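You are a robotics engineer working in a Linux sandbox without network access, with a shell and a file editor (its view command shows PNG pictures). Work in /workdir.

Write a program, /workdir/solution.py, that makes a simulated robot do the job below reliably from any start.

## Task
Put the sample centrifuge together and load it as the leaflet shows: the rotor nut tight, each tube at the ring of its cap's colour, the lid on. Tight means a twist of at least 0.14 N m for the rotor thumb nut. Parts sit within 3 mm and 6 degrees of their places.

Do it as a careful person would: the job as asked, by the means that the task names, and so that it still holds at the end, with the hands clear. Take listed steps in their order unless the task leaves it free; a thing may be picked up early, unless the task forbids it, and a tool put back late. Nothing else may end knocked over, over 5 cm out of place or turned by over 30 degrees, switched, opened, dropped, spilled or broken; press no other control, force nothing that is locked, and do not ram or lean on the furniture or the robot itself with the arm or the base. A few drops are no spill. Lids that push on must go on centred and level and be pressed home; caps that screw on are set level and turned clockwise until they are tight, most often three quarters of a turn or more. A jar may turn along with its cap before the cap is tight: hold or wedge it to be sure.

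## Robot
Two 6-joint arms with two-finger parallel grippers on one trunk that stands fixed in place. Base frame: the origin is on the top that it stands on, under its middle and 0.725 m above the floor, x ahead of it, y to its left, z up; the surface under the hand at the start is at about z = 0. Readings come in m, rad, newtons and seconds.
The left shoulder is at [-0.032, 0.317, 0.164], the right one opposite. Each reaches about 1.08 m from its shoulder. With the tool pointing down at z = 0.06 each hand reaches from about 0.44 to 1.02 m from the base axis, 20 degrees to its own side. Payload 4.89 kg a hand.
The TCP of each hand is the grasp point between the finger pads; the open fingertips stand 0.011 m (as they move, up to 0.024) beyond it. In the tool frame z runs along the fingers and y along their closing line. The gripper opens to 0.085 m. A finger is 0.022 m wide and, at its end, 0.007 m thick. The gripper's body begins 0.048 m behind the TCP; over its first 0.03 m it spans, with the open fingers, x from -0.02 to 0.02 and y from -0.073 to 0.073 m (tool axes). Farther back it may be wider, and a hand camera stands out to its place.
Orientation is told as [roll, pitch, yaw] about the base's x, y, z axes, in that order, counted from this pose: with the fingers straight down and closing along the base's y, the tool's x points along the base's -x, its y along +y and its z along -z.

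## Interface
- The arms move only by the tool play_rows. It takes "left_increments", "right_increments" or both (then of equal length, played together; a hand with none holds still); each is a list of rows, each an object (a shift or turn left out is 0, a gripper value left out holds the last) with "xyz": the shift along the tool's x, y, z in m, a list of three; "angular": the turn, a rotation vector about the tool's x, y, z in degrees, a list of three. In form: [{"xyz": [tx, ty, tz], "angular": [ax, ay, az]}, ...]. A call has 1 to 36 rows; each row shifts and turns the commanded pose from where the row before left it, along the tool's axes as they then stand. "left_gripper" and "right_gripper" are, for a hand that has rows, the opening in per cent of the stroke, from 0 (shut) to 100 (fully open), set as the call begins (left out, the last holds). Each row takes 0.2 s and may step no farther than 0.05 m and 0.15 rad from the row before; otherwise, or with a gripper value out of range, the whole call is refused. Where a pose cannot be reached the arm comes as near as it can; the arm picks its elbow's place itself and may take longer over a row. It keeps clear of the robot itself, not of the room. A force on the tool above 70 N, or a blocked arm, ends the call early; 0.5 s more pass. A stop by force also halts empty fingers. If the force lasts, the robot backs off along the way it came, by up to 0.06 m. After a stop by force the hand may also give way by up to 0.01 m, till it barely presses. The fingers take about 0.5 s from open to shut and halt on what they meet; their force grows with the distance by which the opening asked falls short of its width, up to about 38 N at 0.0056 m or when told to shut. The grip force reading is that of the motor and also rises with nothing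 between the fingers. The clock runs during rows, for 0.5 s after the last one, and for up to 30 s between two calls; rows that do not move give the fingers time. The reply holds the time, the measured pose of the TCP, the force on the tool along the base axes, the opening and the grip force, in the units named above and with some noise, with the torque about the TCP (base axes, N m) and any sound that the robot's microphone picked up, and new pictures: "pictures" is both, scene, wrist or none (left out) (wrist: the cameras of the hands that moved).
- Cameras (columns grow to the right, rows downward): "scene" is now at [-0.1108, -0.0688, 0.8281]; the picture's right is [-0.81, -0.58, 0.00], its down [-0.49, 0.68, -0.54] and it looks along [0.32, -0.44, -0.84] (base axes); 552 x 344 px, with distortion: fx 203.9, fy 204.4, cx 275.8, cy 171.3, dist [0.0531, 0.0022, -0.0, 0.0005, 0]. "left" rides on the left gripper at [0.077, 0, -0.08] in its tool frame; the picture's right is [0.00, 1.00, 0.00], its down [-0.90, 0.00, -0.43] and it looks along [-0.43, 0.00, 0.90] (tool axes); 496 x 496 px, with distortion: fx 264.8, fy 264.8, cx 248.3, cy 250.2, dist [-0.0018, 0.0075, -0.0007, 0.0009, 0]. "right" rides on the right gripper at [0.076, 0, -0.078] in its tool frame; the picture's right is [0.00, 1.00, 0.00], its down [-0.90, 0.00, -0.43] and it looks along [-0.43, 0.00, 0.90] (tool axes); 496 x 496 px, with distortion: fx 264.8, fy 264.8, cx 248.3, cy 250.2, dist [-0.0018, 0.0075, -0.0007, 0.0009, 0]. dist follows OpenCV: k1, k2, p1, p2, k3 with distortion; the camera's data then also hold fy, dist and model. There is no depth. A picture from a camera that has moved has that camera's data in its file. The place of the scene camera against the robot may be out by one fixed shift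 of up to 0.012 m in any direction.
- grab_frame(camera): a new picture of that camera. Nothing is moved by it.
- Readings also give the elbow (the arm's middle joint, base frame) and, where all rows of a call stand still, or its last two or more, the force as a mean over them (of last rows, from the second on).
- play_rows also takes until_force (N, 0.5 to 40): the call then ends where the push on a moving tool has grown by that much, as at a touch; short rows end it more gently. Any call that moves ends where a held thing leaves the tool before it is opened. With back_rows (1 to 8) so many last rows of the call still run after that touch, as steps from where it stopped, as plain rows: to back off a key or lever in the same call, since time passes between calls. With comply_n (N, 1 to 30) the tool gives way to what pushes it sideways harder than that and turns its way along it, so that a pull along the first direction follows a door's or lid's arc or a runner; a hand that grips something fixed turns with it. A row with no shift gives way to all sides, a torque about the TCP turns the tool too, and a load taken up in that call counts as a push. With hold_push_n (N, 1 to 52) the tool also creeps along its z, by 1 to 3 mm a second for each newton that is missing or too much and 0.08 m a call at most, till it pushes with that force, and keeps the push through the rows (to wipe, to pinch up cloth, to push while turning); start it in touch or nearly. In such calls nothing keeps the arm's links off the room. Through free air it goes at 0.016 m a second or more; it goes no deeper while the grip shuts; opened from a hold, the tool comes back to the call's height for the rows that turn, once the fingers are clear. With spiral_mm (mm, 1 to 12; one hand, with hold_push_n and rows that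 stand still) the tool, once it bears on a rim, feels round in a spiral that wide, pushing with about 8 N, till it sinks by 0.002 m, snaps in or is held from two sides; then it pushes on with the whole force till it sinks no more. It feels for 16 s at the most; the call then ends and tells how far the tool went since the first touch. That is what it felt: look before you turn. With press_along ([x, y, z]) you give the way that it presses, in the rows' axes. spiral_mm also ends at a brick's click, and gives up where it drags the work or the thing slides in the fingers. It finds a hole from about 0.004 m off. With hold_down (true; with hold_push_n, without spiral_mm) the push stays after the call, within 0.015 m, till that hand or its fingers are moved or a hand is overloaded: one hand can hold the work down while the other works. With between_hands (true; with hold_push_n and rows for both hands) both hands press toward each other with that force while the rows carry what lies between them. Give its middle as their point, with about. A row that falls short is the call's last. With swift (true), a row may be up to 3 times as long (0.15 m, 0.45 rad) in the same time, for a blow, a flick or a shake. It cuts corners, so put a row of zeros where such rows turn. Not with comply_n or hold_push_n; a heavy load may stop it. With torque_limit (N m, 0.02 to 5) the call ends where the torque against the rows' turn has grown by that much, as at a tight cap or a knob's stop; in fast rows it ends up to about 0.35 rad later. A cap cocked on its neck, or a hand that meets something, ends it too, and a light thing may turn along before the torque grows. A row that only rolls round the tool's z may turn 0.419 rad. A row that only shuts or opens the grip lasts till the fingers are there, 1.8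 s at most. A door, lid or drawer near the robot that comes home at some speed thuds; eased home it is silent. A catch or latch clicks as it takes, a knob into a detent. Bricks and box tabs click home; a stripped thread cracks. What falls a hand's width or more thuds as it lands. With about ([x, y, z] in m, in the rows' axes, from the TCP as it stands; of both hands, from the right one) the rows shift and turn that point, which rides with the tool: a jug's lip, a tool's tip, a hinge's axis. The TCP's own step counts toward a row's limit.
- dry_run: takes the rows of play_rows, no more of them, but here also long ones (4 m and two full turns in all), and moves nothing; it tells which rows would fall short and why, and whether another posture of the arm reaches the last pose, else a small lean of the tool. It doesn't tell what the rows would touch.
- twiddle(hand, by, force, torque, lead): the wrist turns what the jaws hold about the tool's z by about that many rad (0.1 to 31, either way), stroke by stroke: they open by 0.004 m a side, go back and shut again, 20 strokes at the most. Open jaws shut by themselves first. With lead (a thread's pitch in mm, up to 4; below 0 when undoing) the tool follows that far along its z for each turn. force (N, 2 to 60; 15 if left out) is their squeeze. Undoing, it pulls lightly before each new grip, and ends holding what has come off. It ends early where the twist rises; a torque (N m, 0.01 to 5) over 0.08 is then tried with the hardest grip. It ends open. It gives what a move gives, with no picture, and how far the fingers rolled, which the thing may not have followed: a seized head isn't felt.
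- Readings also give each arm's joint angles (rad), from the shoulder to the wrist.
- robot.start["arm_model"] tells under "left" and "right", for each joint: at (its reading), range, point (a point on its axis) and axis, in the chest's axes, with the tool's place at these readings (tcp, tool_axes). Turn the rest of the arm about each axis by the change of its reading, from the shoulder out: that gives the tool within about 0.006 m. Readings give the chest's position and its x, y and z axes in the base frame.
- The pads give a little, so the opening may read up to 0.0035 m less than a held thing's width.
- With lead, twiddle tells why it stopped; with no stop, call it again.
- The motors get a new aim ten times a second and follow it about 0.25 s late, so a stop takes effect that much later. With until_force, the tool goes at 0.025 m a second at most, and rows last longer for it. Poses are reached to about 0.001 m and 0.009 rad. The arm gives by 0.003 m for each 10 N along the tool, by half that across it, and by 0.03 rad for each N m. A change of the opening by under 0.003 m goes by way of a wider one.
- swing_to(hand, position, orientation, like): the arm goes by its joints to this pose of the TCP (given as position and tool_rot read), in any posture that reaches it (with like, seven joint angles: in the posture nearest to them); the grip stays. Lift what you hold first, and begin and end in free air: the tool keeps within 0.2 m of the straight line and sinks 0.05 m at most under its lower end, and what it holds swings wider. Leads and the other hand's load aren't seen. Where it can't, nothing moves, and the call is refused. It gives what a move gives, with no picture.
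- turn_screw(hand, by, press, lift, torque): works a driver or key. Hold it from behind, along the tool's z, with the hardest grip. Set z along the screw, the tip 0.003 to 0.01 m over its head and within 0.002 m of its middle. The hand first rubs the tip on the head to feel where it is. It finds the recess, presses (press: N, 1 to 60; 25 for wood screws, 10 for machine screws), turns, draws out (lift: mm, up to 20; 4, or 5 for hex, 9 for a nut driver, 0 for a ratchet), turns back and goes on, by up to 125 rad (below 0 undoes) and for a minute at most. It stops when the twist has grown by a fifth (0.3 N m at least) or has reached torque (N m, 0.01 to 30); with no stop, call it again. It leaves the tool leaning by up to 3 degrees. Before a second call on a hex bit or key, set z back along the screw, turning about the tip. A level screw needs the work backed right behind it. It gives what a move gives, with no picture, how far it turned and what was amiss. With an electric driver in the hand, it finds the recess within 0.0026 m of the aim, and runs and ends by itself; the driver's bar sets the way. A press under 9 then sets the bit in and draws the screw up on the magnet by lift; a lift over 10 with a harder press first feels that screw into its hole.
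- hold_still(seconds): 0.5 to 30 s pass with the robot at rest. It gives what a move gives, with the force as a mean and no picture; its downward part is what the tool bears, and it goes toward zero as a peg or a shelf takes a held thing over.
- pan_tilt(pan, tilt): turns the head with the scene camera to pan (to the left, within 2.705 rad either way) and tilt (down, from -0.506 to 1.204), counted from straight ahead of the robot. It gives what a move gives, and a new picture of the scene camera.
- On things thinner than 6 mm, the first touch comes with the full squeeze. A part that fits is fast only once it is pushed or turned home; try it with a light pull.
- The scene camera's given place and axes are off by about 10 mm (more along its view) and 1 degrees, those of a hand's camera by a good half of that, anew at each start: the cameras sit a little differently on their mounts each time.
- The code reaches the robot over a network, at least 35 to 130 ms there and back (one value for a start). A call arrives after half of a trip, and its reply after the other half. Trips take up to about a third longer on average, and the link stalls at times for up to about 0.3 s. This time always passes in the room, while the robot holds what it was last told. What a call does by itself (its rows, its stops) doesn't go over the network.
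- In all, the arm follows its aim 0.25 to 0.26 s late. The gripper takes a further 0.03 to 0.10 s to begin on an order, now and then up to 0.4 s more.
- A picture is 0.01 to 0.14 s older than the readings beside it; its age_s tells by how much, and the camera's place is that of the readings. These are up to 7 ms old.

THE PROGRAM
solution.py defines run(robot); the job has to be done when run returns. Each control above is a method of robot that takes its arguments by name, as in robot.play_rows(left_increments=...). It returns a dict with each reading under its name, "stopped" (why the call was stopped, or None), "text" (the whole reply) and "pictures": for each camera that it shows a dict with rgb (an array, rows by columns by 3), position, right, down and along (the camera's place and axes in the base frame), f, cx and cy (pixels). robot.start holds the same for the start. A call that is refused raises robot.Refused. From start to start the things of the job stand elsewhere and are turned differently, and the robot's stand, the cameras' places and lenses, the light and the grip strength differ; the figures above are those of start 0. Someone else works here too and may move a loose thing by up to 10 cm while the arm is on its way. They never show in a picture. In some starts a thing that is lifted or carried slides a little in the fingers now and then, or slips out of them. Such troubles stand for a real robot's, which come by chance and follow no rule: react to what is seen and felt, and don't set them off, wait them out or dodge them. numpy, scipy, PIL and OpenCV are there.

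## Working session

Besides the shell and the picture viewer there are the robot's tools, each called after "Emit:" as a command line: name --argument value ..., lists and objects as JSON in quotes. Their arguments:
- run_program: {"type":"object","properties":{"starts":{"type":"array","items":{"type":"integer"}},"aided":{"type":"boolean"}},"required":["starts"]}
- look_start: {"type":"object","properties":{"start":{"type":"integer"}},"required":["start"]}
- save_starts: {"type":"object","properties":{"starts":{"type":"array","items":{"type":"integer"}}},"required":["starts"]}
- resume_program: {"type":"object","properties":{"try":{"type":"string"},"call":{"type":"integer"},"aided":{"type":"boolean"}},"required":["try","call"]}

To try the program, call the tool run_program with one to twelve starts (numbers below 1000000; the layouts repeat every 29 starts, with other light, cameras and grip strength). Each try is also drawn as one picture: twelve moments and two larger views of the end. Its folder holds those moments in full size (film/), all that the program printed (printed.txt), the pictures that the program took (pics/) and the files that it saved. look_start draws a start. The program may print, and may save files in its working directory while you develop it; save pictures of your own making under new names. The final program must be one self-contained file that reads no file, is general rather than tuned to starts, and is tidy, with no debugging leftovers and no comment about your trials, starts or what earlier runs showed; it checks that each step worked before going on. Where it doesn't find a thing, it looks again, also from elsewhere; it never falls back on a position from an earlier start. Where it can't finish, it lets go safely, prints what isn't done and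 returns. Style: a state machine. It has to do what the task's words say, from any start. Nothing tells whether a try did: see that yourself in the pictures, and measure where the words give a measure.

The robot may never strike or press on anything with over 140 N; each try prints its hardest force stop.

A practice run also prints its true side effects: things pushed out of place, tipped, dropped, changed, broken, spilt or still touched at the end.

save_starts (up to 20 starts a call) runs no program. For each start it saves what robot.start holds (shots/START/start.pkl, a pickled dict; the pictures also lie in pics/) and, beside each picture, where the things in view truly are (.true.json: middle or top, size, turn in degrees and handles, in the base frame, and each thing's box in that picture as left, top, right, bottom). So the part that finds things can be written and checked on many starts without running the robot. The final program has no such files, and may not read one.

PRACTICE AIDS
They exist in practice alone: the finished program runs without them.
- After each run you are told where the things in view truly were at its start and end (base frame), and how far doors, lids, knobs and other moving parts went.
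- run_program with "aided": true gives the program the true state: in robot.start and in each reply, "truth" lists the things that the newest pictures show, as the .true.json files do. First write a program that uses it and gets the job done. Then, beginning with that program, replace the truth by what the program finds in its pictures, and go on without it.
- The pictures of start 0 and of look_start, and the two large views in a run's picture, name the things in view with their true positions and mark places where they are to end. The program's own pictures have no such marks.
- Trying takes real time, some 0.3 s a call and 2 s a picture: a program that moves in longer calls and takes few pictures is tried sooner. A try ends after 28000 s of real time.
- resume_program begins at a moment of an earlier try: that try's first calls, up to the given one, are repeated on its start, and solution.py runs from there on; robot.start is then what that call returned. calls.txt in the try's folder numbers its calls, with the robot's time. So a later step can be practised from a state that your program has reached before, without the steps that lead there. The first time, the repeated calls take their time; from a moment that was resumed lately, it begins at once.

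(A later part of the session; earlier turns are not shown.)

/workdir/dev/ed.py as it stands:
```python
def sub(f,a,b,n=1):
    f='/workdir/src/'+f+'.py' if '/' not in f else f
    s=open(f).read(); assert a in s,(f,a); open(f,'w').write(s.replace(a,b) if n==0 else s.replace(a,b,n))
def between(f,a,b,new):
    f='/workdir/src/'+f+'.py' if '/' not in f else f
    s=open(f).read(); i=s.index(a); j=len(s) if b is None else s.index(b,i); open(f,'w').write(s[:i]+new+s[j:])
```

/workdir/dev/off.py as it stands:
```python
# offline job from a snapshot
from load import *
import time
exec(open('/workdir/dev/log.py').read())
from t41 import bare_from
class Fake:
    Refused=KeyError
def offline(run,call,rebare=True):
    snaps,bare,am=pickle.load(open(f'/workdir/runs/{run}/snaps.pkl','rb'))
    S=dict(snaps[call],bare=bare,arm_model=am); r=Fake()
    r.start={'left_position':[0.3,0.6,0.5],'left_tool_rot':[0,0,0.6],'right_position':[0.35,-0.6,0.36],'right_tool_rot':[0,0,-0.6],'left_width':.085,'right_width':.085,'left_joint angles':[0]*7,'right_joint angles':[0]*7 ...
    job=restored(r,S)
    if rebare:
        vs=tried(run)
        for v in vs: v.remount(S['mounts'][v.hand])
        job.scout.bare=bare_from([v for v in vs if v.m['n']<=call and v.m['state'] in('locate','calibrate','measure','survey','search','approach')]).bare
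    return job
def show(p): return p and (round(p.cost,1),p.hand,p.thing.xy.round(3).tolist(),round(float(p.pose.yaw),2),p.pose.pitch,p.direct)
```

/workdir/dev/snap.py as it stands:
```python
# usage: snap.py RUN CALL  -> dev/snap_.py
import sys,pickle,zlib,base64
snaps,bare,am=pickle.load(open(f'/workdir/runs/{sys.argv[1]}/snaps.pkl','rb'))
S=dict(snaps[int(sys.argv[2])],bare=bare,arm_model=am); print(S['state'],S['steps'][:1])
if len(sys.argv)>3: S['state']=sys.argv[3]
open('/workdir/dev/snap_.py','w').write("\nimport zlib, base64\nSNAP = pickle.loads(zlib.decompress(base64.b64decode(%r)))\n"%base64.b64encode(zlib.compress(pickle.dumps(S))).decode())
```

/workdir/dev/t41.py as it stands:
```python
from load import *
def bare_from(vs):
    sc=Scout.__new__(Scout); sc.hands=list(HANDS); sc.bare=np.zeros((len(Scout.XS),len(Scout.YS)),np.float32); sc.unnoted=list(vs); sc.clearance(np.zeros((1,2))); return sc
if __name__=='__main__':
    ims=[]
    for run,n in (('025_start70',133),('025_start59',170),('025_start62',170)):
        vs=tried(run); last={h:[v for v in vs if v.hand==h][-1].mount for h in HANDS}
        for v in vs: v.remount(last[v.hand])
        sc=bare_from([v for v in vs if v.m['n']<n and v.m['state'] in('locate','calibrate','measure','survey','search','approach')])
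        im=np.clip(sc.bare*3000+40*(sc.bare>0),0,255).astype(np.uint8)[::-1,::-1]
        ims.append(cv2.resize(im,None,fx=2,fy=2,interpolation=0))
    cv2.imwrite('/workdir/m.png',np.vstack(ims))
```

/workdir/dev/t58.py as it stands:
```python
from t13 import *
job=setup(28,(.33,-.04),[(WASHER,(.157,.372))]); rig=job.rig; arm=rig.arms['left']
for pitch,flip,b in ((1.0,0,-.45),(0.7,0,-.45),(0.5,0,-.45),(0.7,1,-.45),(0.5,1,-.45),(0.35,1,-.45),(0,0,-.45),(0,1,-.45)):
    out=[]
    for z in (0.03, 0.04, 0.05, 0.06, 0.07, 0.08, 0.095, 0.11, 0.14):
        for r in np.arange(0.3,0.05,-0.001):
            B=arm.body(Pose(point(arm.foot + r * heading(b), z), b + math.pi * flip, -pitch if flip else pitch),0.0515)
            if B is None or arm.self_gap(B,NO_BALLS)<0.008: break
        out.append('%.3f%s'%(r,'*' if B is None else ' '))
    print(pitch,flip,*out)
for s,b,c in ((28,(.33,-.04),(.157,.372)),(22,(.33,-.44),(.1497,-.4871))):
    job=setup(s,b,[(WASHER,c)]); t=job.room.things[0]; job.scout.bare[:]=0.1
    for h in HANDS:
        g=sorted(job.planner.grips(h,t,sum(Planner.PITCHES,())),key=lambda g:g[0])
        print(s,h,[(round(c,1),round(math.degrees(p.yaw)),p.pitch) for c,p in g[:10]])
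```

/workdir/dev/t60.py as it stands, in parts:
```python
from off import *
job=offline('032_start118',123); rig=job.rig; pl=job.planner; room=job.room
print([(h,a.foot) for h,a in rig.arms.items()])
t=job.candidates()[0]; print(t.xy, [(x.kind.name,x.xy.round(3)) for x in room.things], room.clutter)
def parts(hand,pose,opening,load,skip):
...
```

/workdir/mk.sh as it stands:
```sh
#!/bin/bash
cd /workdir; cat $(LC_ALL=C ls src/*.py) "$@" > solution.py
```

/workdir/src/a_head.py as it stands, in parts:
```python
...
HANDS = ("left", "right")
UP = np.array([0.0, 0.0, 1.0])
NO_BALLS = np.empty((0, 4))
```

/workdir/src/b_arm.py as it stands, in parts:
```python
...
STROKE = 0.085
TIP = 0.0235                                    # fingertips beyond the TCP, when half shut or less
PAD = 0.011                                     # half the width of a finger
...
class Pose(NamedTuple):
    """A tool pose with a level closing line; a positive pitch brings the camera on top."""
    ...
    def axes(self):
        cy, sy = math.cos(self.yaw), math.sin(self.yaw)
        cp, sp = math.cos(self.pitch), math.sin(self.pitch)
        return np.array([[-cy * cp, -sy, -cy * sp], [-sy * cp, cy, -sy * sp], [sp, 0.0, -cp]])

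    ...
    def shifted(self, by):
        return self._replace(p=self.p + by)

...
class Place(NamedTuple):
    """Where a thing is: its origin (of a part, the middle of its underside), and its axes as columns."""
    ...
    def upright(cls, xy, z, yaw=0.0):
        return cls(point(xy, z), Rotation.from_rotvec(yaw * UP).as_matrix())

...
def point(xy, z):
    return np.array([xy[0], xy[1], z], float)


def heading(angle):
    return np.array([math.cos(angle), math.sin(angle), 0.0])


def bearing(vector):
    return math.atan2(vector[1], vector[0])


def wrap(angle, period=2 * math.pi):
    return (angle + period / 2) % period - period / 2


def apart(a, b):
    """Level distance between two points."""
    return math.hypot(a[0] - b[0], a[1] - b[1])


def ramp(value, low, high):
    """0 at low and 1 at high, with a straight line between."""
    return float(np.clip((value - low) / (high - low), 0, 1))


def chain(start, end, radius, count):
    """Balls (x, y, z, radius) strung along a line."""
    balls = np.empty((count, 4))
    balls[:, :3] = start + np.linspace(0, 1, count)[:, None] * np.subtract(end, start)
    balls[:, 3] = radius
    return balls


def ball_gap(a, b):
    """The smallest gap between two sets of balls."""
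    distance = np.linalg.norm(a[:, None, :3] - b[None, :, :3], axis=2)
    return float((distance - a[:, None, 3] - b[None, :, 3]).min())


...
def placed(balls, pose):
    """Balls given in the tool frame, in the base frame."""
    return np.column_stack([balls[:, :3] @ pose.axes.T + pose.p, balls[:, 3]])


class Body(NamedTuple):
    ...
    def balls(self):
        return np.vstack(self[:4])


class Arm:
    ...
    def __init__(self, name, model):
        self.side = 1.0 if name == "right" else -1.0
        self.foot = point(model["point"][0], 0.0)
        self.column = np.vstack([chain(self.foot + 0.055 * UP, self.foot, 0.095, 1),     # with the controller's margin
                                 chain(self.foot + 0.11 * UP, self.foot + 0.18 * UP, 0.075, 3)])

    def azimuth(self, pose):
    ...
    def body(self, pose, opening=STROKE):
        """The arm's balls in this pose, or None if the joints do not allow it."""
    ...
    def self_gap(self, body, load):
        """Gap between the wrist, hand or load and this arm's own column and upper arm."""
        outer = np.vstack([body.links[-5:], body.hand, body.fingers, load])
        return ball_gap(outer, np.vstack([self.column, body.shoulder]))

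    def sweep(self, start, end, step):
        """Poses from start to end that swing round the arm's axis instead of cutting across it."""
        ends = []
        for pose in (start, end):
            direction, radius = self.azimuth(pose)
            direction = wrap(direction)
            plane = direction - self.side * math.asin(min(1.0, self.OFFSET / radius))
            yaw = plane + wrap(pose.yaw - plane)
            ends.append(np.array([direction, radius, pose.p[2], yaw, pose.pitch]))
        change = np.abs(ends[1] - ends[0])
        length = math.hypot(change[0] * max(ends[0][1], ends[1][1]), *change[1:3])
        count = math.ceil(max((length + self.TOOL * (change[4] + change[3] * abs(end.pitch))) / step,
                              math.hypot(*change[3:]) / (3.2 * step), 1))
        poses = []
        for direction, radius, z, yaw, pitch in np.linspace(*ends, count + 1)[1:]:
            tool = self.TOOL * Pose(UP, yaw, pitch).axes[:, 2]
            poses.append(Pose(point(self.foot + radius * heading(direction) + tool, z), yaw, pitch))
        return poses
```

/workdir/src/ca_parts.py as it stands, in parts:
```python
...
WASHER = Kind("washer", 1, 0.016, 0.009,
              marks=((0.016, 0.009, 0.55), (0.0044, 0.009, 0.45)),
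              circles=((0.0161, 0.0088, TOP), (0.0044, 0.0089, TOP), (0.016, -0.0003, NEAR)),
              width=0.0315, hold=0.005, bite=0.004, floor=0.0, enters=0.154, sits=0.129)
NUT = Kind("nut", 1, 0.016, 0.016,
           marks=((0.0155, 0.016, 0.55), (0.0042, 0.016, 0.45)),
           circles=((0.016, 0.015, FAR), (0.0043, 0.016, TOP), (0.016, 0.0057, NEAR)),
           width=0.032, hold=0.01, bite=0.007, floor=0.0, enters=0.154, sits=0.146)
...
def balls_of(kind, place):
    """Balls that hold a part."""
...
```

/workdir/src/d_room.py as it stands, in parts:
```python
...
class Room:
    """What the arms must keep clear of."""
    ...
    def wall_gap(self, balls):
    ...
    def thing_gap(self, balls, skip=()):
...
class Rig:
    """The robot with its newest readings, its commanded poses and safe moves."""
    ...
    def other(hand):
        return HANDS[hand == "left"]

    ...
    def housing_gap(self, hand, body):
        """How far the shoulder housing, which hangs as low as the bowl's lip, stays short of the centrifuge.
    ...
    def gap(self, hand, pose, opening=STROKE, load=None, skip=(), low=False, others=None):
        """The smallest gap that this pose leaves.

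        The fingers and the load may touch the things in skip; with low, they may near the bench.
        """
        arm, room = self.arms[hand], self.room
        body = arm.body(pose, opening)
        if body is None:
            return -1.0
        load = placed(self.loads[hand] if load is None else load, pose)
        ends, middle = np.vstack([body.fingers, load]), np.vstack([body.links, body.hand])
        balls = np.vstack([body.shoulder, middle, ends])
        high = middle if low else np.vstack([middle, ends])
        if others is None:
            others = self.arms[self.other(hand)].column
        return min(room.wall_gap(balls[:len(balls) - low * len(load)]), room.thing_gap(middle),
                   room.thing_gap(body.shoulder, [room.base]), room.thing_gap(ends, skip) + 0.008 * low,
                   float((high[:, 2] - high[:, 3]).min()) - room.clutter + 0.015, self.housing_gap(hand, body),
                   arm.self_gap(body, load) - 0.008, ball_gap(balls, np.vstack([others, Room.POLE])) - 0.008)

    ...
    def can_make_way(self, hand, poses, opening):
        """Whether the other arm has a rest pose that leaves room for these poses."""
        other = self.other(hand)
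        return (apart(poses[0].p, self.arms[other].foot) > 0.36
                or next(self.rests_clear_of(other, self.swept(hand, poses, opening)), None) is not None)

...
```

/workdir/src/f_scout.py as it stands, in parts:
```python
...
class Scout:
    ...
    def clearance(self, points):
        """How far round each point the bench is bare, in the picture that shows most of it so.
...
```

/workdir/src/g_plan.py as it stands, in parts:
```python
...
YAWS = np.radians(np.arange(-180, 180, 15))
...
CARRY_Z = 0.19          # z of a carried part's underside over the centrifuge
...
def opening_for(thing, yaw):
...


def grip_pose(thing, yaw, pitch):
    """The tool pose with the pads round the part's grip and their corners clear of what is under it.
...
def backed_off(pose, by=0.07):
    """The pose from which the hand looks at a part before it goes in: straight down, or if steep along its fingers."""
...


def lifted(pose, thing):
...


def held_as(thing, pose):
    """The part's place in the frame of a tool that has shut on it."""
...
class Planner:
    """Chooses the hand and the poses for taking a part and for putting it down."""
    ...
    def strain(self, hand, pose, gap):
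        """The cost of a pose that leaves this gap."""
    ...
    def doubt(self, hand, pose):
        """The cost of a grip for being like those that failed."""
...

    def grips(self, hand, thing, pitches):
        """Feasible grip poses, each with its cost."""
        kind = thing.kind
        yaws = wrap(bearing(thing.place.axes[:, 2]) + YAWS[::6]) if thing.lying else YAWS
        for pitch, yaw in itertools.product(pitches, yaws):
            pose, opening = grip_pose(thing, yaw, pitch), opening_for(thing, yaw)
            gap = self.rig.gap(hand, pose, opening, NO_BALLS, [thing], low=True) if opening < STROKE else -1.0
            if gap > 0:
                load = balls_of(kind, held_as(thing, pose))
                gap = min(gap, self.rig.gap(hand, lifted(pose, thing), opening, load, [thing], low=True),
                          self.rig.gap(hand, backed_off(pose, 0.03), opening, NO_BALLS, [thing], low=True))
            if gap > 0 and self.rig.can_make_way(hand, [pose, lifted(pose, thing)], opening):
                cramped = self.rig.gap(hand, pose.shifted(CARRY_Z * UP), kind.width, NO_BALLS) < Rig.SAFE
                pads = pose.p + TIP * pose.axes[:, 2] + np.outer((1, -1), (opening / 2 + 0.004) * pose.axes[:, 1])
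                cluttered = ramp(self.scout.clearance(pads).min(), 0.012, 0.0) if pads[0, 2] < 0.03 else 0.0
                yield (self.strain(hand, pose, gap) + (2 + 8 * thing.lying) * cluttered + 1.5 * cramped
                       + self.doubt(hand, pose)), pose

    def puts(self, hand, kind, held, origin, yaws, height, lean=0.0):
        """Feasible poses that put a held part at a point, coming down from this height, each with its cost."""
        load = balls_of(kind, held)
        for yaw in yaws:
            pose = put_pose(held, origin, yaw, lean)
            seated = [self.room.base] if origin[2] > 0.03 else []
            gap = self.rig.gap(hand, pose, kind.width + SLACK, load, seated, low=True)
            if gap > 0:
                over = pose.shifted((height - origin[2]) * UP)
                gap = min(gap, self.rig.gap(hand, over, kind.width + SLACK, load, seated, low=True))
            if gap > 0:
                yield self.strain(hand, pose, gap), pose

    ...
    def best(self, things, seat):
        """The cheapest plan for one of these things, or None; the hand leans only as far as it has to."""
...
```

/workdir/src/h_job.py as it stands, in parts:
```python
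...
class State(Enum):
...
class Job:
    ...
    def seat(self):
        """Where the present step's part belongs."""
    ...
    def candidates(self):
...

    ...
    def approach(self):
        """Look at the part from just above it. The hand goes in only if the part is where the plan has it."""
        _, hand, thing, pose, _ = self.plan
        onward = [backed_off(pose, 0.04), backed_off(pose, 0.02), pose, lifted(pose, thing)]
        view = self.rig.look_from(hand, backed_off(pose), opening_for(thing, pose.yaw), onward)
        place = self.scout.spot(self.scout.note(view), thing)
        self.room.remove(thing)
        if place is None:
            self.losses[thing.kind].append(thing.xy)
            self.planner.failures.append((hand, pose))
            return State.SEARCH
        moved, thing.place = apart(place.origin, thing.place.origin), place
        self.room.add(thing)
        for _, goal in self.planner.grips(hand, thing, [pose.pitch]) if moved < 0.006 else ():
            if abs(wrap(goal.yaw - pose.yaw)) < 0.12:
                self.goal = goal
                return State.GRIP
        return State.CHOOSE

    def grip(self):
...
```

```bash
cd /workdir/dev; cp -r ../src src_032; cat ed.py; cat > p.py <<'E'
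from ed import *
sub('b_arm','''        self.column = np.vstack([chain(self.foot + 0.055 * UP, self.foot, 0.095, 1),     # with the controller's margin
                                 chain(self.foot + 0.11 * UP, self.foot + 0.18 * UP, 0.075, 3)])
''','''        self.column = chain(self.foot + 0.005 * UP, self.foot + 0.18 * UP, 0.075, 6)
''')
sub('b_arm','''    def sweep(self, start, end, step):''','''    def guard_gap(self, balls):
        """Gap to the rounded disc about this arm's foot that the controller keeps the arms out of."""
        out = np.maximum(np.linalg.norm(balls[:, :2] - self.foot[:2], axis=1) - 0.06, 0)
        return float((np.hypot(out, balls[:, 2] - 0.053) - balls[:, 3]).min()) - 0.042

    def sweep(self, start, end, step):''')
sub('d_room','''                   arm.self_gap(body, load) - 0.008, ball_gap''','''                   *(each.guard_gap(np.vstack([body.hand, body.fingers])) for each in self.arms.values()),
                   arm.self_gap(body, load) - 0.008, ball_gap''')
between('g_plan','    def grips(self, hand, thing, pitches):','    def puts(self','''    def grips(self, hand, thing, pitches):
        """Feasible grip poses, each with its cost. Steep ones may stop short, for a part that is up against something."""
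        kind = thing.kind
        yaws = wrap(bearing(thing.place.axes[:, 2]) + YAWS[::6]) if thing.lying else YAWS
        for pitch, yaw, short in itertools.product(pitches, yaws, (0.0, 0.004, 0.008)):
            if short and (abs(pitch) < 0.7 or kind not in (WASHER, NUT)):
                continue
            pose = grip_pose(thing, yaw, pitch).shifted(math.copysign(short, pitch) * heading(yaw))
            opening = opening_for(thing, yaw)
            gap = self.rig.gap(hand, pose, opening, NO_BALLS, [thing], low=True) if opening < STROKE else -1.0
            if gap > 0:
                load = balls_of(kind, held_as(thing, pose))
                gap = min(gap, self.rig.gap(hand, lifted(pose, thing), opening, load, [thing], low=True),
                          self.rig.gap(hand, backed_off(pose, 0.03), opening, NO_BALLS, [thing], low=True))
            if gap > 0 and self.rig.can_make_way(hand, [pose, lifted(pose, thing)], opening):
                cramped = self.rig.gap(hand, pose.shifted(CARRY_Z * UP), kind.width, NO_BALLS) < Rig.SAFE
                pads = pose.p + TIP * pose.axes[:, 2] + np.outer((1, -1), (opening / 2 + 0.004) * pose.axes[:, 1])
                cluttered = ramp(self.scout.clearance(pads).min(), 0.012, 0.0) if pads[0, 2] < 0.03 else 0.0
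                yield (self.strain(hand, pose, gap) + (2 + 8 * thing.lying) * cluttered + 1.5 * cramped + 600 * short
                       + self.doubt(hand, pose)), pose

''')
sub('h_job','''        for _, goal in self.planner.grips(hand, thing, [pose.pitch]) if moved < 0.006 else ():
            if abs(wrap(goal.yaw - pose.yaw)) < 0.12:
                self.goal = goal
                return State.GRIP
        return State.CHOOSE
''','''        grips = [grip for grip in self.planner.grips(hand, thing, [pose.pitch]) if abs(wrap(grip[1].yaw - pose.yaw)) < 0.12]
        if moved > 0.006 or not grips:
            return State.CHOOSE
        _, self.goal = min(grips, key=lambda grip: grip[0])
        return State.GRIP
''')
E
python3 p.py; cd ..; ./mk.sh dev/log.py; cd dev; sed -i "s/offline('032_start118',123)/offline('032_start118',111)/; s/^t=job.candidates()\[0\];/t=job.candidates()[0]; t.place=Place.upright((.1433,.3872),0);/" t60.py; cat > t61.py <<'E'
from off import *
job=offline('032_start118',111); rig=job.rig; pl=job.planner; room=job.room
t=job.candidates()[0]; t.place=Place.upright((.1433,.3872),0)
for h in HANDS:
    g=sorted(pl.grips(h,t,sum(Planner.PITCHES,())),key=lambda g:g[0])
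    print(h,[(round(c,1),round(math.degrees(p.yaw)),p.pitch,round(apart(p.p+TIP*p.axes[:,2],rig.arms['left'].foot),4)) for c,p in g[:10]])
print(show(pl.best([t],job.seat())))
arm=rig.arms['left']
for pitch,flip,b in ((1.0,0,-.45),(0.7,0,-.45),(0.5,0,-.45),(0.7,1,-.45),(0.5,1,-.45),(0.35,1,-.45),(0,0,-.45),(0,1,-.45)):
    out=[]
    for z in (0.002 + TIP * math.cos(pitch) + PAD * math.sin(pitch),0.03, 0.04, 0.05, 0.06, 0.07, 0.08, 0.095, 0.11, 0.14):
        for r in np.arange(0.3,0.05,-0.001):
            B=arm.body(Pose(point(arm.foot + r * heading(b), z), b + math.pi * flip, -pitch if flip else pitch),0.0515)
            if B is None or arm.self_gap(B,NO_BALLS)<0.008 or arm.guard_gap(np.vstack([B.hand,B.fingers]))<0: break
        out.append('%.3f%s'%(r,'*' if B is None else ' '))
    print(pitch,flip,*out)
E
python3 t61.py
```

```text
def sub(f,a,b,n=1):
    f='/workdir/src/'+f+'.py' if '/' not in f else f
    s=open(f).read(); assert a in s,(f,a); open(f,'w').write(s.replace(a,b) if n==0 else s.replace(a,b,n))
def between(f,a,b,new):
    f='/workdir/src/'+f+'.py' if '/' not in f else f
    s=open(f).read(); i=s.index(a); j=len(s) if b is None else s.index(b,i); open(f,'w').write(s[:i]+new+s[j:])
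left []
right []
None
1.0 0 0.104  0.110  0.116  0.119  0.121  0.120  0.117  0.108  0.101  0.105 
0.7 0 0.109  0.109  0.111  0.115  0.117  0.117  0.115  0.108  0.097  0.108 
0.5 0 0.135  0.136  0.136  0.135  0.135  0.134  0.132  0.128  0.121  0.116 
0.7 1 0.300* 0.300* 0.300* 0.300* 0.300* 0.300* 0.300* 0.300* 0.300* 0.300*
0.5 1 0.123* 0.121* 0.112* 0.112  0.115  0.115  0.113  0.110  0.114  0.116 
0.35 1 0.157* 0.155* 0.145* 0.133* 0.123  0.124  0.126  0.128  0.129  0.129 
0 0 0.258* 0.254* 0.246* 0.236* 0.223* 0.207* 0.206  0.203  0.198  0.177 
0 1 0.258* 0.254* 0.246* 0.236* 0.223* 0.207* 0.180  0.180  0.180  0.177 
```

```bash
cd /workdir/dev; cat > t60.py <<'E'
from off import *
job=offline('032_start118',111); rig=job.rig; pl=job.planner; room=job.room
t=job.candidates()[0]; t.place=Place.upright((.1433,.3872),0)
def parts(hand,pose,opening,load,skip):
    arm=rig.arms[hand]; body=arm.body(pose,opening)
    if body is None: return dict(ik=-1)
    load=placed(load,pose); ends,middle=np.vstack([body.fingers,load]),np.vstack([body.links,body.hand]); balls=np.vstack([body.shoulder,middle,ends]); others=rig.arms[rig.other(hand)].column
    return dict(wall=room.wall_gap(balls[:len(balls)-len(load)]),tm=room.thing_gap(middle),ts=room.thing_gap(body.shoulder,[room.base]),te=room.thing_gap(ends,skip)+.008,clut=float((middle[:,2]-middle[:,3]).min())-room.clutter+.015,hous=rig.housing_gap(hand,body),self=arm.self_gap(body,load)-.008,oth=ball_gap(balls,np.vstack([others,Room.POLE]))-.008,guard=min(a.guard_gap(np.vstack([body.hand,body.fingers])) for a in rig.arms.values()))
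for h in HANDS[:1]:
  for pitch in (.76,-.76,.85,.95):
   for short in (0.004,0.008):
    res=[]
    for yaw in YAWS:
        pose=grip_pose(t,yaw,pitch).shifted(math.copysign(short, pitch) * heading(yaw)); o=opening_for(t,yaw)
        ps=[parts(h,p,o,l,[t]) for p,l in ((pose,NO_BALLS),(backed_off(pose,.03),NO_BALLS),(lifted(pose,t),balls_of(NUT,held_as(t,pose))))]
        res.append((min((round(min(p.values()),4),min(p,key=p.get),i) for i,p in enumerate(ps)),round(math.degrees(yaw))))
    print(h,pitch,short,sorted(res,reverse=True)[:3])
E
python3 t60.py; sed -n 80,148p ../src/ca_parts.py
```

```text
left 0.76 0.004 [((-0.0047, 'guard', 0), -15), ((-0.0056, 'guard', 0), -30), ((-0.012, 'guard', 0), -45)]
left 0.76 0.008 [((-0.0014, 'guard', 0), -15), ((-0.0022, 'guard', 0), -30), ((-0.0088, 'guard', 0), -45)]
left -0.76 0.004 [((-0.0166, 'clut', 0), 165), ((-0.0166, 'clut', 0), 150), ((-0.0166, 'clut', 0), 135)]
left -0.76 0.008 [((-0.0166, 'clut', 0), 165), ((-0.0166, 'clut', 0), 150), ((-0.0166, 'clut', 0), 135)]
left 0.85 0.004 [((-0.0031, 'guard', 0), -15), ((-0.0038, 'guard', 0), -30), ((-0.0093, 'guard', 0), 0)]
left 0.85 0.008 [((-0.0005, 'guard', 0), -15), ((-0.0012, 'guard', 0), -30), ((-0.0061, 'guard', 0), 0)]
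left 0.95 0.004 [((-0.0037, 'clut', 0), -15), ((-0.0037, 'clut', 0), -30), ((-0.0077, 'self', 0), 0)]
left 0.95 0.008 [((-0.0037, 'clut', 0), -15), ((-0.0037, 'clut', 0), -30), ((-0.0049, 'guard', 0), 0)]
def circle(radius, z, count=24):
    angles = (np.arange(count) + 0.5) * 2 * math.pi / count
    return np.column_stack([radius * np.cos(angles), radius * np.sin(angles), np.full(count, z)])


def outline(kind, eye):
    """Points and tangents of a part's edges, as they show to an eye given in the part's frame."""
    points, tangents = [], []
    off_axis = math.hypot(eye[0], eye[1])
    circles, flanks = kind.circles, kind.flanks
    if kind.profile and eye[2] - kind.height < 0.45 * off_axis:
        circles, flanks = kind.profile
    for radius, z, side in circles:
        outward = circle(1.0, 0.0, 60 if radius > 0.05 else 28 if radius > 0.005 else 16)
        rim = radius * outward + z * UP
        facing = ((eye - rim) * outward).sum(1) / np.linalg.norm(eye - rim, axis=1)
        from_above = np.full(len(rim), eye[2] - z > 0.2 * off_axis)
        shown = {TOP: from_above | (facing > 0.1), FOOT: (z - eye[2] > 0.2 * off_axis) | (facing > 0.1),
                 HOLE: from_above, NEAR: facing > 0.1, FAR: facing < 0.0}[side]
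        points.append(rim[shown])
        tangents.append(np.cross(UP, outward[shown]))
    for (radius, low, high), side in itertools.product(flanks if off_axis > 0.02 else (), (1, -1)):
        foot = radius * heading(bearing(eye) + side * math.acos(radius / off_axis))
        points.append(foot + np.outer(np.linspace(low, high, 2 + int((high - low) / 0.0053)), UP))
        tangents += [UP] * len(points[-1])
    if kind is ROTOR:
        points += [middle + circle(0.018, 0.0) for middle in ring_middles()]
        tangents += [np.cross(UP, circle(1.0, 0.0))] * len(RING_ANGLES)
    if kind is BASE:
        for quarter, (tang, length) in enumerate([(0.0086, 0.003), (0.0055, 0.0062)] * 2):
            out, along = heading(quarter * math.pi / 2), heading((quarter + 1) * math.pi / 2)
            points += [tang * out + step * along + 0.127 * UP for step in np.linspace(-length, length, 8)]
            points += [0.095 * out + side * step * along + 0.047 * UP
                       for step in np.linspace(0.068, 0.086, 5) for side in (1, -1)]
            tangents += [along] * 18
    points, tangents = np.vstack(points), np.vstack(tangents)
    if kind.collar and eye[2] > kind.height:
        at_collar = points + (eye - points) * (kind.collar - points[:, 2:]) / (eye[2] - points[:, 2:])
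        shown = (points[:, 2] >= kind.collar) | (np.hypot(at_collar[:, 0], at_collar[:, 1]) > kind.radius)
        return points[shown], tangents[shown]
    return points, tangents


def lying_place(kind, xy, yaw):
    """The place of a part that lies with its middle at this point and its top toward this bearing."""
    z, lean = kind.lies
    axes = Rotation.from_euler("ZY", [yaw, lean]).as_matrix()
    return Place(point(np.subtract(xy[:2], kind.height / 2 * axes[:2, 2]), z), axes)


def reversed_place(kind, place):
    return lying_place(kind, place.at(kind.height / 2 * UP), bearing(-place.axes[:, 2]))


def at_rest(kind, place):
    """The nearest place in which a part stands or lies on the bench."""
    if place.axes[2, 2] < 0.5:
        return lying_place(kind, place.at(kind.height / 2 * UP), bearing(place.axes[:, 2]))
    return Place.upright(place.origin, kind.stands, place.yaw)


def balls_of(kind, place):
    """Balls that hold a part."""
    size = min(kind.radius + 0.002, 0.022)
    rim = circle(max(kind.radius - size, 0.0), 0.0, 12 if kind.radius > size else 1)
    end = min(size, kind.height / 2) if kind.radius > size else 0.4 * min(size, kind.height)
    levels = np.linspace(end, kind.height - end, math.ceil(kind.height / (1.5 * size)))
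    middles = place.at(np.vstack([rim + level * UP for level in levels]))
    return np.column_stack([middles, np.full(len(middles), size)])
```

```bash
cd /workdir/dev; cat > t62.py <<'E'
from off import *
job=offline('032_start118',111,False); arm=job.rig.arms['left']
data=[(1.0,z,r) for z,r in zip((.03,.04,.05,.06,.07,.08,.095),(.115,.121,.121,.122,.122,.119,.108))]+[(.7,z,r) for z,r in zip((.03,.04,.05,.06,.07,.08,.095),(.109,.118,.119,.12,.12,.12,.112))]
data+=[(p,0.002 + TIP * math.cos(p) + PAD * math.sin(p),r+TIP*math.sin(p)) for p,r in ((.68,.092),(.76,.09),(.85,.086),(.95,.085),(1.05,.084))]
B=[arm.body(Pose(point(arm.foot + r * heading(-.4), z), -.4, p),0.052).fingers for p,z,r in data]
def gaps(v):
    R,z0,h,rho=v
    return np.array([(np.hypot(np.maximum(np.linalg.norm(b[:,:2]-arm.foot[:2],axis=1)-R,0),np.maximum(np.abs(b[:,2]-z0)-h,0))-b[:,3]).min()-rho for b in B])
r=least_squares(gaps,[.07,.053,.01,.03],x_scale=.01); print(r.x,1000*r.fun.round(4))
print(1000*gaps([.08,.055,.012,.022]).round(4))
print(1000*gaps([.08,.055,.015,.021]).round(4))
E
python3 t62.py
```

```text
[0.0862 0.0524 0.0112 0.0168] [ 1.   0.5 -1.3 -0.3 -0.3 -1.9 -0.3  0.5  1.9 -0.1  0.7  0.7  1.1  1.  -0.2 -0.4 -2.  -0.9  0.1]
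[ 1.7  1.8 -0.2  0.8  0.8 -1.8 -4.5  1.8  3.1  1.2  1.8  1.8  1.8 -1.3  1.   0.7 -1.  -0.3 -0.5]
[ 0.8  1.9  0.8  1.8  1.8 -1.1 -5.5  0.9  3.   1.9  2.8  2.8  2.8 -1.8  0.7  0.4 -1.5 -1.8 -2.1]
```

```bash
cd /workdir/dev; cat > p.py <<'E'
from ed import *
sub('b_arm','''        out = np.maximum(np.linalg.norm(balls[:, :2] - self.foot[:2], axis=1) - 0.06, 0)
        return float((np.hypot(out, balls[:, 2] - 0.053) - balls[:, 3]).min()) - 0.042
''','''        out = np.linalg.norm(balls[:, :2] - self.foot[:2], axis=1) - 0.085
        off = np.abs(balls[:, 2] - 0.053) - 0.011
        return float((np.hypot(np.maximum(out, 0), np.maximum(off, 0)) - balls[:, 3]).min()) - 0.017
''')
sub('g_plan','(0.0, 0.004, 0.008)','(0.0, 0.004, 0.007, 0.01)')
E
python3 p.py; cd ..; ./mk.sh dev/log.py; cd dev; python3 t61.py; python3 t58.py | tail -4
```

```text
left [(np.float64(32.7), -15, 0.85, 0.09)]
right [(np.float64(33.4), -15, 0.85, 0.09)]
(np.float64(39.7), 'left', [0.143, 0.387], -0.26, 0.85, False)
1.0 0 0.103  0.111  0.119  0.121  0.121  0.121  0.120  0.108  0.101  0.105 
0.7 0 0.109  0.109  0.114  0.117  0.118  0.118  0.117  0.109  0.097  0.108 
0.5 0 0.135  0.136  0.136  0.135  0.135  0.134  0.132  0.128  0.121  0.116 
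0.7 1 0.300* 0.300* 0.300* 0.300* 0.300* 0.300* 0.300* 0.300* 0.300* 0.300*
0.5 1 0.123* 0.121* 0.112* 0.115  0.115  0.115  0.115  0.110  0.114  0.116 
0.35 1 0.157* 0.155* 0.145* 0.133* 0.123  0.124  0.126  0.128  0.129  0.129 
0 0 0.258* 0.254* 0.246* 0.236* 0.223* 0.207* 0.206  0.203  0.198  0.177 
0 1 0.258* 0.254* 0.246* 0.236* 0.223* 0.207* 0.180  0.180  0.180  0.177 
28 left [(np.float64(5.2), -30, 0.76), (np.float64(6.9), -15, 0.85), (np.float64(6.9), -30, 0.85), (np.float64(7.4), -30, 0.76), (np.float64(7.5), -15, 0.76), (np.float64(7.6), -15, 0.76), (np.float64(9.0), -30, 0.76), (np.float64(9.2), -15, 0.76), (np.float64(9.3), -15, 0.85), (np.float64(9.3), -30, 0.85)]
28 right [(np.float64(5.7), -30, 0.76), (np.float64(7.4), -30, 0.85), (np.float64(7.5), -15, 0.85), (np.float64(7.9), -30, 0.76), (np.float64(8.2), -15, 0.76), (np.float64(8.2), -15, 0.76), (np.float64(9.5), -30, 0.76), (np.float64(9.8), -45, 0.76), (np.float64(9.8), -30, 0.85), (np.float64(9.9), -15, 0.76)]
22 left []
22 right [(np.float64(12.3), -60, 0.76), (np.float64(13.0), 135, -0.6), (np.float64(13.7), -45, 0.68), (np.float64(13.9), -45, 0.76), (np.float64(14.5), -60, 0.76), (np.float64(16.8), -60, 0.76), (np.float64(17.4), -45, 0.76), (np.float64(19.0), -60, 0.76), (np.float64(19.4), -45, 0.76), (np.float64(21.2), -45, 0.76)]
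```

```bash
cd /workdir/dev; python3 snap.py 032_start118 111; cat > short.py <<'E'

def hook(job, say):
    job.steps = job.steps[:int(__import__('os').environ.get('N', 2))]
E
cd ..; ./mk.sh dev/log.py dev/snap_.py dev/short.py; sed -n 108,114p runs/032_start118/calls.txt
```

```text
approach [('nut', 0)]
108 344.7 s play_rows
109 346.2 s play_rows
110 347.4 s play_rows
111 349.8 s play_rows
112 353.4 s dry_run
113 360.9 s play_rows
114 364.3 s dry_run
```

Emit:
resume_program --try "032_start118" --call 111

```text
start 118: the program ran to its end; ended at 725 s after 115 calls; force stops 0; side effects: none; picture: runs/034_start118/film.png
truly, at the start (base frame, m): rotor middle [0.288, 0.197, 0.013], turned -65.0 degrees; clamp washer middle [0.073, 0.195, 0.005], turned -7.0 degrees; steel bucket middle [0.078, -0.307, 0.032], turned 171.0 degrees; red capped tube middle [0.351, -0.329, 0.056], turned -80.0 degrees; steel bucket middle [0.46, -0.414, 0.032], turned 77.0 degrees; blue capped tube middle [0.331, -0.208, 0.056], turned -80.0 degrees; steel bucket middle [0.297, -0.529, 0.032], turned -165.0 degrees; yellow capped tube middle [0.338, -0.249, 0.056], turned -80.0 degrees; steel bucket middle [0.432, -0.204, 0.032], turned 124.0 degrees; red capped tube middle [0.365, -0.41, 0.056], turned -80.0 degrees; steel bucket middle [0.189, -0.297, 0.032], turned -30.0 degrees; blue capped tube middle [0.345, -0.289, 0.056], turned -80.0 degrees; steel bucket middle [0.11, -0.061, 0.032], turned -90.0 degrees; yellow capped tube middle [0.358, -0.37, 0.056], turned -80.0 degrees; dome lid middle [0.512, 0.222, 0.05], turned -90.0 degrees; rotor thumb nut middle [0.213, 0.38, 0.008], turned 34.0 degrees
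truly, at the end (base frame, m): rotor middle [0.33, -0.04, 0.116], turned -89.0 degrees; clamp washer middle [0.33, -0.04, 0.134], turned -35.0 degrees; red capped tube middle [0.351, -0.329, 0.056], turned -80.0 degrees; steel bucket middle [0.46, -0.414, 0.032], turned 77.0 degrees; blue capped tube middle [0.331, -0.208, 0.056], turned -80.0 degrees; yellow capped tube middle [0.338, -0.249, 0.056], turned -80.0 degrees; steel bucket middle [0.432, -0.204, 0.032], turned 124.0 degrees; red capped tube middle [0.365, -0.41, 0.056], turned -80.0 degrees; steel bucket middle [0.189, -0.297, 0.032], turned -30.0 degrees; blue capped tube middle [0.345, -0.289, 0.056], turned -80.0 degrees; steel bucket middle [0.11, -0.061, 0.032], turned -90.0 degrees; yellow capped tube middle [0.358, -0.37, 0.056], turned -80.0 degrees; dome lid middle [0.512, 0.222, 0.05], turned -90.0 degrees; rotor thumb nut middle [0.143, 0.387, 0.008], turned 33.0 degrees; centrifuge base middle [0.33, -0.04, 0.077], turned -90.0 degrees; centrifuge leaflet middle [0.581, -0.164, 0.133], turned -89.0 degrees
#2 moved nut [-70.   7.   0.]
approach: the left arm would fall short
approach: the right arm would fall short
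approach: the left arm would fall short
approach: the right arm would fall short
approach: the left arm would fall short
approach: the right arm would fall short
approach: the left arm would fall short
approach: the right arm would fall short
approach: the left arm would fall short
approach: the right arm would fall short
approach: the left arm would fall short
Not done: nut, bucket 1
calls 115 time 707.0 pics 48 cpu 128
```

```bash
cd /workdir; cut -c1-260 runs/034_start118/log.txt | sed -n 1,50p
```

```text
LOCATE [nut] #0 t=0 cpu=2
  wall -0.5920000000000003 base [ 0.3306 -0.04    0.    ] 1.5908202545715808 [('bucket', '', 0.431, -0.204, 4.53), ('bucket', '', 0.11, -0.061, 3.55), ('bucket', '', 0.46, -0.413, 2.58), ('bucket', '', 0.189, -0.296, 2.44), ('bucket', '', 0.079, -0.306, 1.25),
APPROACH [nut] #0 t=0 cpu=2
    #2 l 35 {'left_gripper': 61.17647058823529} p[0.2161 0.3796 0.0991] r[-0.001  0.522 -0.785] w0.0523 F[-0.3, -0.4, 0.7] e[1.5 1.2 1.2] 
  spot ([0.1428, 0.3869, 0.0], [-70.2, 6.9, 0.0], np.float64(0.7))
CHOOSE [nut] #2 t=358 cpu=2
INSPECT [nut] #2 t=358 cpu=4
  cands []
CHOOSE [nut] #2 t=358 cpu=6
SEARCH [nut] #2 t=358 cpu=6
    #4 r 10  p[ 0.5376 -0.1442  0.5041] r[-0.001 -0.005  0.523] w0.0853 F[-1.1, -0.5, -0.9] e[1.3 0.8 4.1] 
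    #6 l 29 {'left_gripper': 99.99999999999999} p[ 0.3226 -0.3002  0.2894] r[0.004 0.249 1.571] w0.0855 F[-0.3, -0.4, -0.6] e[ 2.6 -0.2 -0.6] 
    #8 l 22 {'left_gripper': 99.99999999999999} p[0.3222 0.201  0.2901] r[ 0.005  0.249 -0.785] w0.0855 F[0.4, -0.6, -0.4] e[2.2 1.  0.1] 
    #10 l 16 {'left_gripper': 99.99999999999999} p[ 0.3226 -0.1988  0.2904] r[ 0.004  0.248 -1.574] w0.0855 F[-0.4, 0.6, 0.4] e[2.6 1.2 0.4] 
    #12 l 17 {'left_gripper': 99.99999999999999} p[0.3232 0.2991 0.2914] r[ 0.002  0.252 -1.574] w0.0855 F[-0.4, -0.9, 0.8] e[ 3.2 -0.9  1.4] 
  cands [(0.143, 0.3867, np.False_, 0.93)]
CHOOSE [nut] #12 t=388 cpu=10
INSPECT [nut] #12 t=388 cpu=12
  cands []
CHOOSE [nut] #12 t=388 cpu=14
SEARCH [nut] #12 t=388 cpu=14
    #14 l 28 {'left_gripper': 99.99999999999999} p[ 0.3207 -0.301   0.2881] r[-0.002  0.248  1.567] w0.0855 F[-0.2, -0.2, -0.9] e[ 0.7 -1.  -1.9] 
    #16 l 22 {'left_gripper': 99.99999999999999} p[0.3229 0.1994 0.2882] r[-0.002  0.253 -0.785] w0.0855 F[0.6, -0.2, -0.4] e[ 2.9 -0.6 -1.8] 
    #18 l 16 {'left_gripper': 99.99999999999999} p[ 0.3211 -0.2016  0.2886] r[-0.002  0.249 -1.574] w0.0855 F[-0.2, 0.0, -0.1] e[ 1.1 -1.6 -1.4] 
    #20 l 18 {'left_gripper': 99.99999999999999} p[0.3211 0.3013 0.29  ] r[-0.001  0.25  -1.572] w0.0855 F[-0.4, -0.3, 0.3] e[1.1 1.3 0. ] 
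  cands [(0.1435, 0.3865, np.False_, 0.93)]
CHOOSE [nut] #20 t=415 cpu=18
  plan 35.26 left [0.1435 0.3865]  -0.26 0.85 False
APPROACH [nut] #20 t=415 cpu=21
    #22 l 19 {'left_gripper': 61.17647058823529} p[0.2134 0.37   0.0713] r[ 0.002  0.852 -0.267] w0.0526 F[0.1, -0.2, -0.7] e[ 1.6  1.7 -0.7] 
  spot ([0.143, 0.387, 0.0], [-0.5, 0.4, 0.0], np.float64(0.81))
CHOOSE [nut] #22 t=423 cpu=21
INSPECT [nut] #22 t=423 cpu=23
  cands []
CHOOSE [nut] #22 t=423 cpu=25
SEARCH [nut] #22 t=423 cpu=25
    #24 l 33 {'left_gripper': 99.99999999999999} p[ 0.3191 -0.299   0.289 ] r[0.    0.246 1.568] w0.0852 F[-0.3, -0.2, 0.2] e[-0.9  1.  -1. ] 
    #26 l 22 {'left_gripper': 99.99999999999999} p[0.3202 0.1999 0.2901] r[ 0.     0.251 -0.789] w0.0852 F[-0.1, -0.3, -0.2] e[ 0.2 -0.1  0.1] 
    #28 l 16 {'left_gripper': 99.99999999999999} p[ 0.3198 -0.199   0.2892] r[ 0.002  0.253 -1.578] w0.0852 F[0.2, 0.0, -0.3] e[-0.2  1.  -0.8] 
    #30 l 18 {'left_gripper': 99.99999999999999} p[0.321  0.3018 0.2907] r[ 0.001  0.251 -1.576] w0.0852 F[-0.1, 0.6, 0.3] e[1.  1.8 0.7] 
  cands [(0.143, 0.3865, np.False_, 0.93)]
CHOOSE [nut] #30 t=451 cpu=29
INSPECT [nut] #30 t=451 cpu=31
  cands []
CHOOSE [nut] #30 t=451 cpu=33
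SEARCH [nut] #30 t=451 cpu=33
    #32 l 28 {'left_gripper': 99.99999999999999} p[ 0.3197 -0.3004  0.2891] r[0.    0.253 1.567] w0.0852 F[0.0, -0.7, 0.0] e[-0.3 -0.4 -0.9] 
    #34 l 22 {'left_gripper': 99.99999999999999} p[0.3217 0.2027 0.2901] r[-0.002  0.255 -0.792] w0.0852 F[0.8, 0.0, -0.1] e[1.7 2.7 0.1] 
    #36 l 16 {'left_gripper': 99.99999999999999} p[ 0.3194 -0.1994  0.2895] r[ 0.     0.251 -1.578] w0.0852 F[-1.0, -0.2, 0.2] e[-0.6  0.6 -0.5] 
    #38 l 18 {'left_gripper': 99.99999999999999} p[0.3225 0.2986 0.291 ] r[ 0.     0.251 -1.576] w0.0852 F[0.1, -0.2, 0.9] e[ 2.5 -1.4  1. ] 
```

```bash
cd /workdir; grep -E "dry|plan" runs/034_start118/log.txt | cut -c1-260 | head -20
```

```text
  plan 35.26 left [0.1435 0.3865]  -0.26 0.85 False
  plan 35.55 left [0.1434 0.3871]  -0.26 0.85 False
  plan 35.28 left [0.1435 0.3867]  -0.26 0.85 False
    #89 dry left hand would fall short: row 20 (row 20: the arm would meet the robot's body; short by 0.006 m and 0.0 rad; another posture of the arm reaches the last pose)
  plan 35.98 right [0.1435 0.3867]  -0.26 0.85 False
  plan 36.46 right [0.1433 0.3871]  -0.26 0.85 False
    #106 dry right hand would fall short: row 31 (row 31: the arm would meet the robot's body; short by 0.017 m and 0.0 rad; another posture of the arm reaches the last pose)
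  plan 56.75 left [0.1433 0.3871]  -0.26 0.85 False
    #107 dry left hand would fall short: row 25 (row 25: the arm would meet the robot's body; short by 0.007 m and 0.0 rad; another posture of the arm reaches the last pose)
  plan 57.46 right [0.1433 0.3871]  -0.26 0.85 False
    #108 dry right hand would fall short: row 32 (row 32: the arm would meet the robot's body; short by 0.063 m and 0.0 rad; another posture of the arm reaches the last pose)
  plan 77.75 left [0.1433 0.3871]  -0.26 0.85 False
    #109 dry left hand would fall short: row 25 (row 25: the arm would meet the robot's body; short by 0.007 m and 0.0 rad; another posture of the arm reaches the last pose)
  plan 78.46 right [0.1433 0.3871]  -0.26 0.85 False
    #110 dry right hand would fall short: row 32 (row 32: the arm would meet the robot's body; short by 0.063 m and 0.0 rad; another posture of the arm reaches the last pose)
  plan 98.75 left [0.1433 0.3871]  -0.26 0.85 False
    #111 dry left hand would fall short: row 25 (row 25: the arm would meet the robot's body; short by 0.007 m and 0.0 rad; another posture of the arm reaches the last pose)
  plan 99.46 right [0.1433 0.3871]  -0.26 0.85 False
    #112 dry right hand would fall short: row 32 (row 32: the arm would meet the robot's body; short by 0.063 m and 0.0 rad; another posture of the arm reaches the last pose)
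  plan 119.75 left [0.1433 0.3871]  -0.26 0.85 False
```

```bash
cd /workdir/dev; cat > p.py <<'E'
from ed import *
sub('g_plan','''        yaws = wrap(bearing(thing.place.axes[:, 2]) + YAWS[::6]) if thing.lying else YAWS
''','''        foot = min((arm.foot for arm in self.rig.arms.values()), key=lambda foot: apart(foot, thing.xy))
        yaws = wrap(bearing(thing.place.axes[:, 2]) + YAWS[::6] if thing.lying else bearing(thing.xy - foot[:2]) + YAWS)
''')
sub('g_plan','(0.0, 0.004, 0.007, 0.01)','(0.0, 0.004, 0.008, 0.011)')
E
python3 p.py; cd ..; ./mk.sh dev/log.py; cd dev; python3 t61.py | head -3; cd ..;  ./mk.sh dev/log.py dev/snap_.py dev/short.py
```

```text
left [(np.float64(24.9), -21, 0.85, 0.091), (np.float64(25.9), -21, 0.76, 0.0908), (np.float64(29.9), -21, 0.85, 0.088)]
right [(np.float64(25.0), -21, 0.76, 0.0908), (np.float64(25.6), -21, 0.85, 0.091), (np.float64(30.5), -21, 0.85, 0.088)]
(np.float64(31.9), 'left', [0.143, 0.387], -0.38, 0.85, False)
```

Emit:
resume_program --try "032_start118" --call 111

```text
start 118: the program ran to its end; ended at 664 s after 76 calls; force stops 0; side effects: none; picture: runs/035_start118/film.png
truly, at the start (base frame, m): rotor middle [0.288, 0.197, 0.013], turned -65.0 degrees; clamp washer middle [0.073, 0.195, 0.005], turned -7.0 degrees; steel bucket middle [0.078, -0.307, 0.032], turned 171.0 degrees; red capped tube middle [0.351, -0.329, 0.056], turned -80.0 degrees; steel bucket middle [0.46, -0.414, 0.032], turned 77.0 degrees; blue capped tube middle [0.331, -0.208, 0.056], turned -80.0 degrees; steel bucket middle [0.297, -0.529, 0.032], turned -165.0 degrees; yellow capped tube middle [0.338, -0.249, 0.056], turned -80.0 degrees; steel bucket middle [0.432, -0.204, 0.032], turned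 124.0 degrees; red capped tube middle [0.365, -0.41, 0.056], turned -80.0 degrees; steel bucket middle [0.189, -0.297, 0.032], turned -30.0 degrees; blue capped tube middle [0.345, -0.289, 0.056], turned -80.0 degrees; steel bucket middle [0.11, -0.061, 0.032], turned -90.0 degrees; yellow capped tube middle [0.358, -0.37, 0.056], turned -80.0 degrees; dome lid middle [0.512, 0.222, 0.05], turned -90.0 degrees; rotor thumb nut middle [0.213, 0.38, 0.008], turned 34.0 degrees
truly, at the end (base frame, m): rotor middle [0.33, -0.04, 0.116], turned -90.0 degrees; clamp washer middle [0.33, -0.04, 0.134], turned -36.0 degrees; steel bucket middle [0.078, -0.307, 0.032], turned 171.0 degrees; red capped tube middle [0.351, -0.329, 0.056], turned -80.0 degrees; steel bucket middle [0.46, -0.414, 0.032], turned 77.0 degrees; blue capped tube middle [0.331, -0.208, 0.056], turned -80.0 degrees; steel bucket middle [0.297, -0.529, 0.032], turned -165.0 degrees; yellow capped tube middle [0.338, -0.249, 0.056], turned -80.0 degrees; steel bucket middle [0.377, -0.04, 0.09], turned 109.0 degrees; red capped tube middle [0.365, -0.41, 0.056], turned -80.0 degrees; steel bucket middle [0.189, -0.297, 0.032], turned -30.0 degrees; blue capped tube middle [0.345, -0.289, 0.056], turned -80.0 degrees; steel bucket middle [0.11, -0.061, 0.032], turned -90.0 degrees; yellow capped tube middle [0.358, -0.37, 0.056], turned -80.0 degrees; dome lid middle [0.512, 0.222, 0.05], turned -90.0 degrees; rotor thumb nut middle [0.33, -0.04, 0.146], turned -4.0 degrees
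#2 moved nut [-70.   7.   0.]
check: the nut does not show in its place
Done: the centrifuge is loaded and shut.
calls 76 time 663.9 pics 15 cpu 16
```

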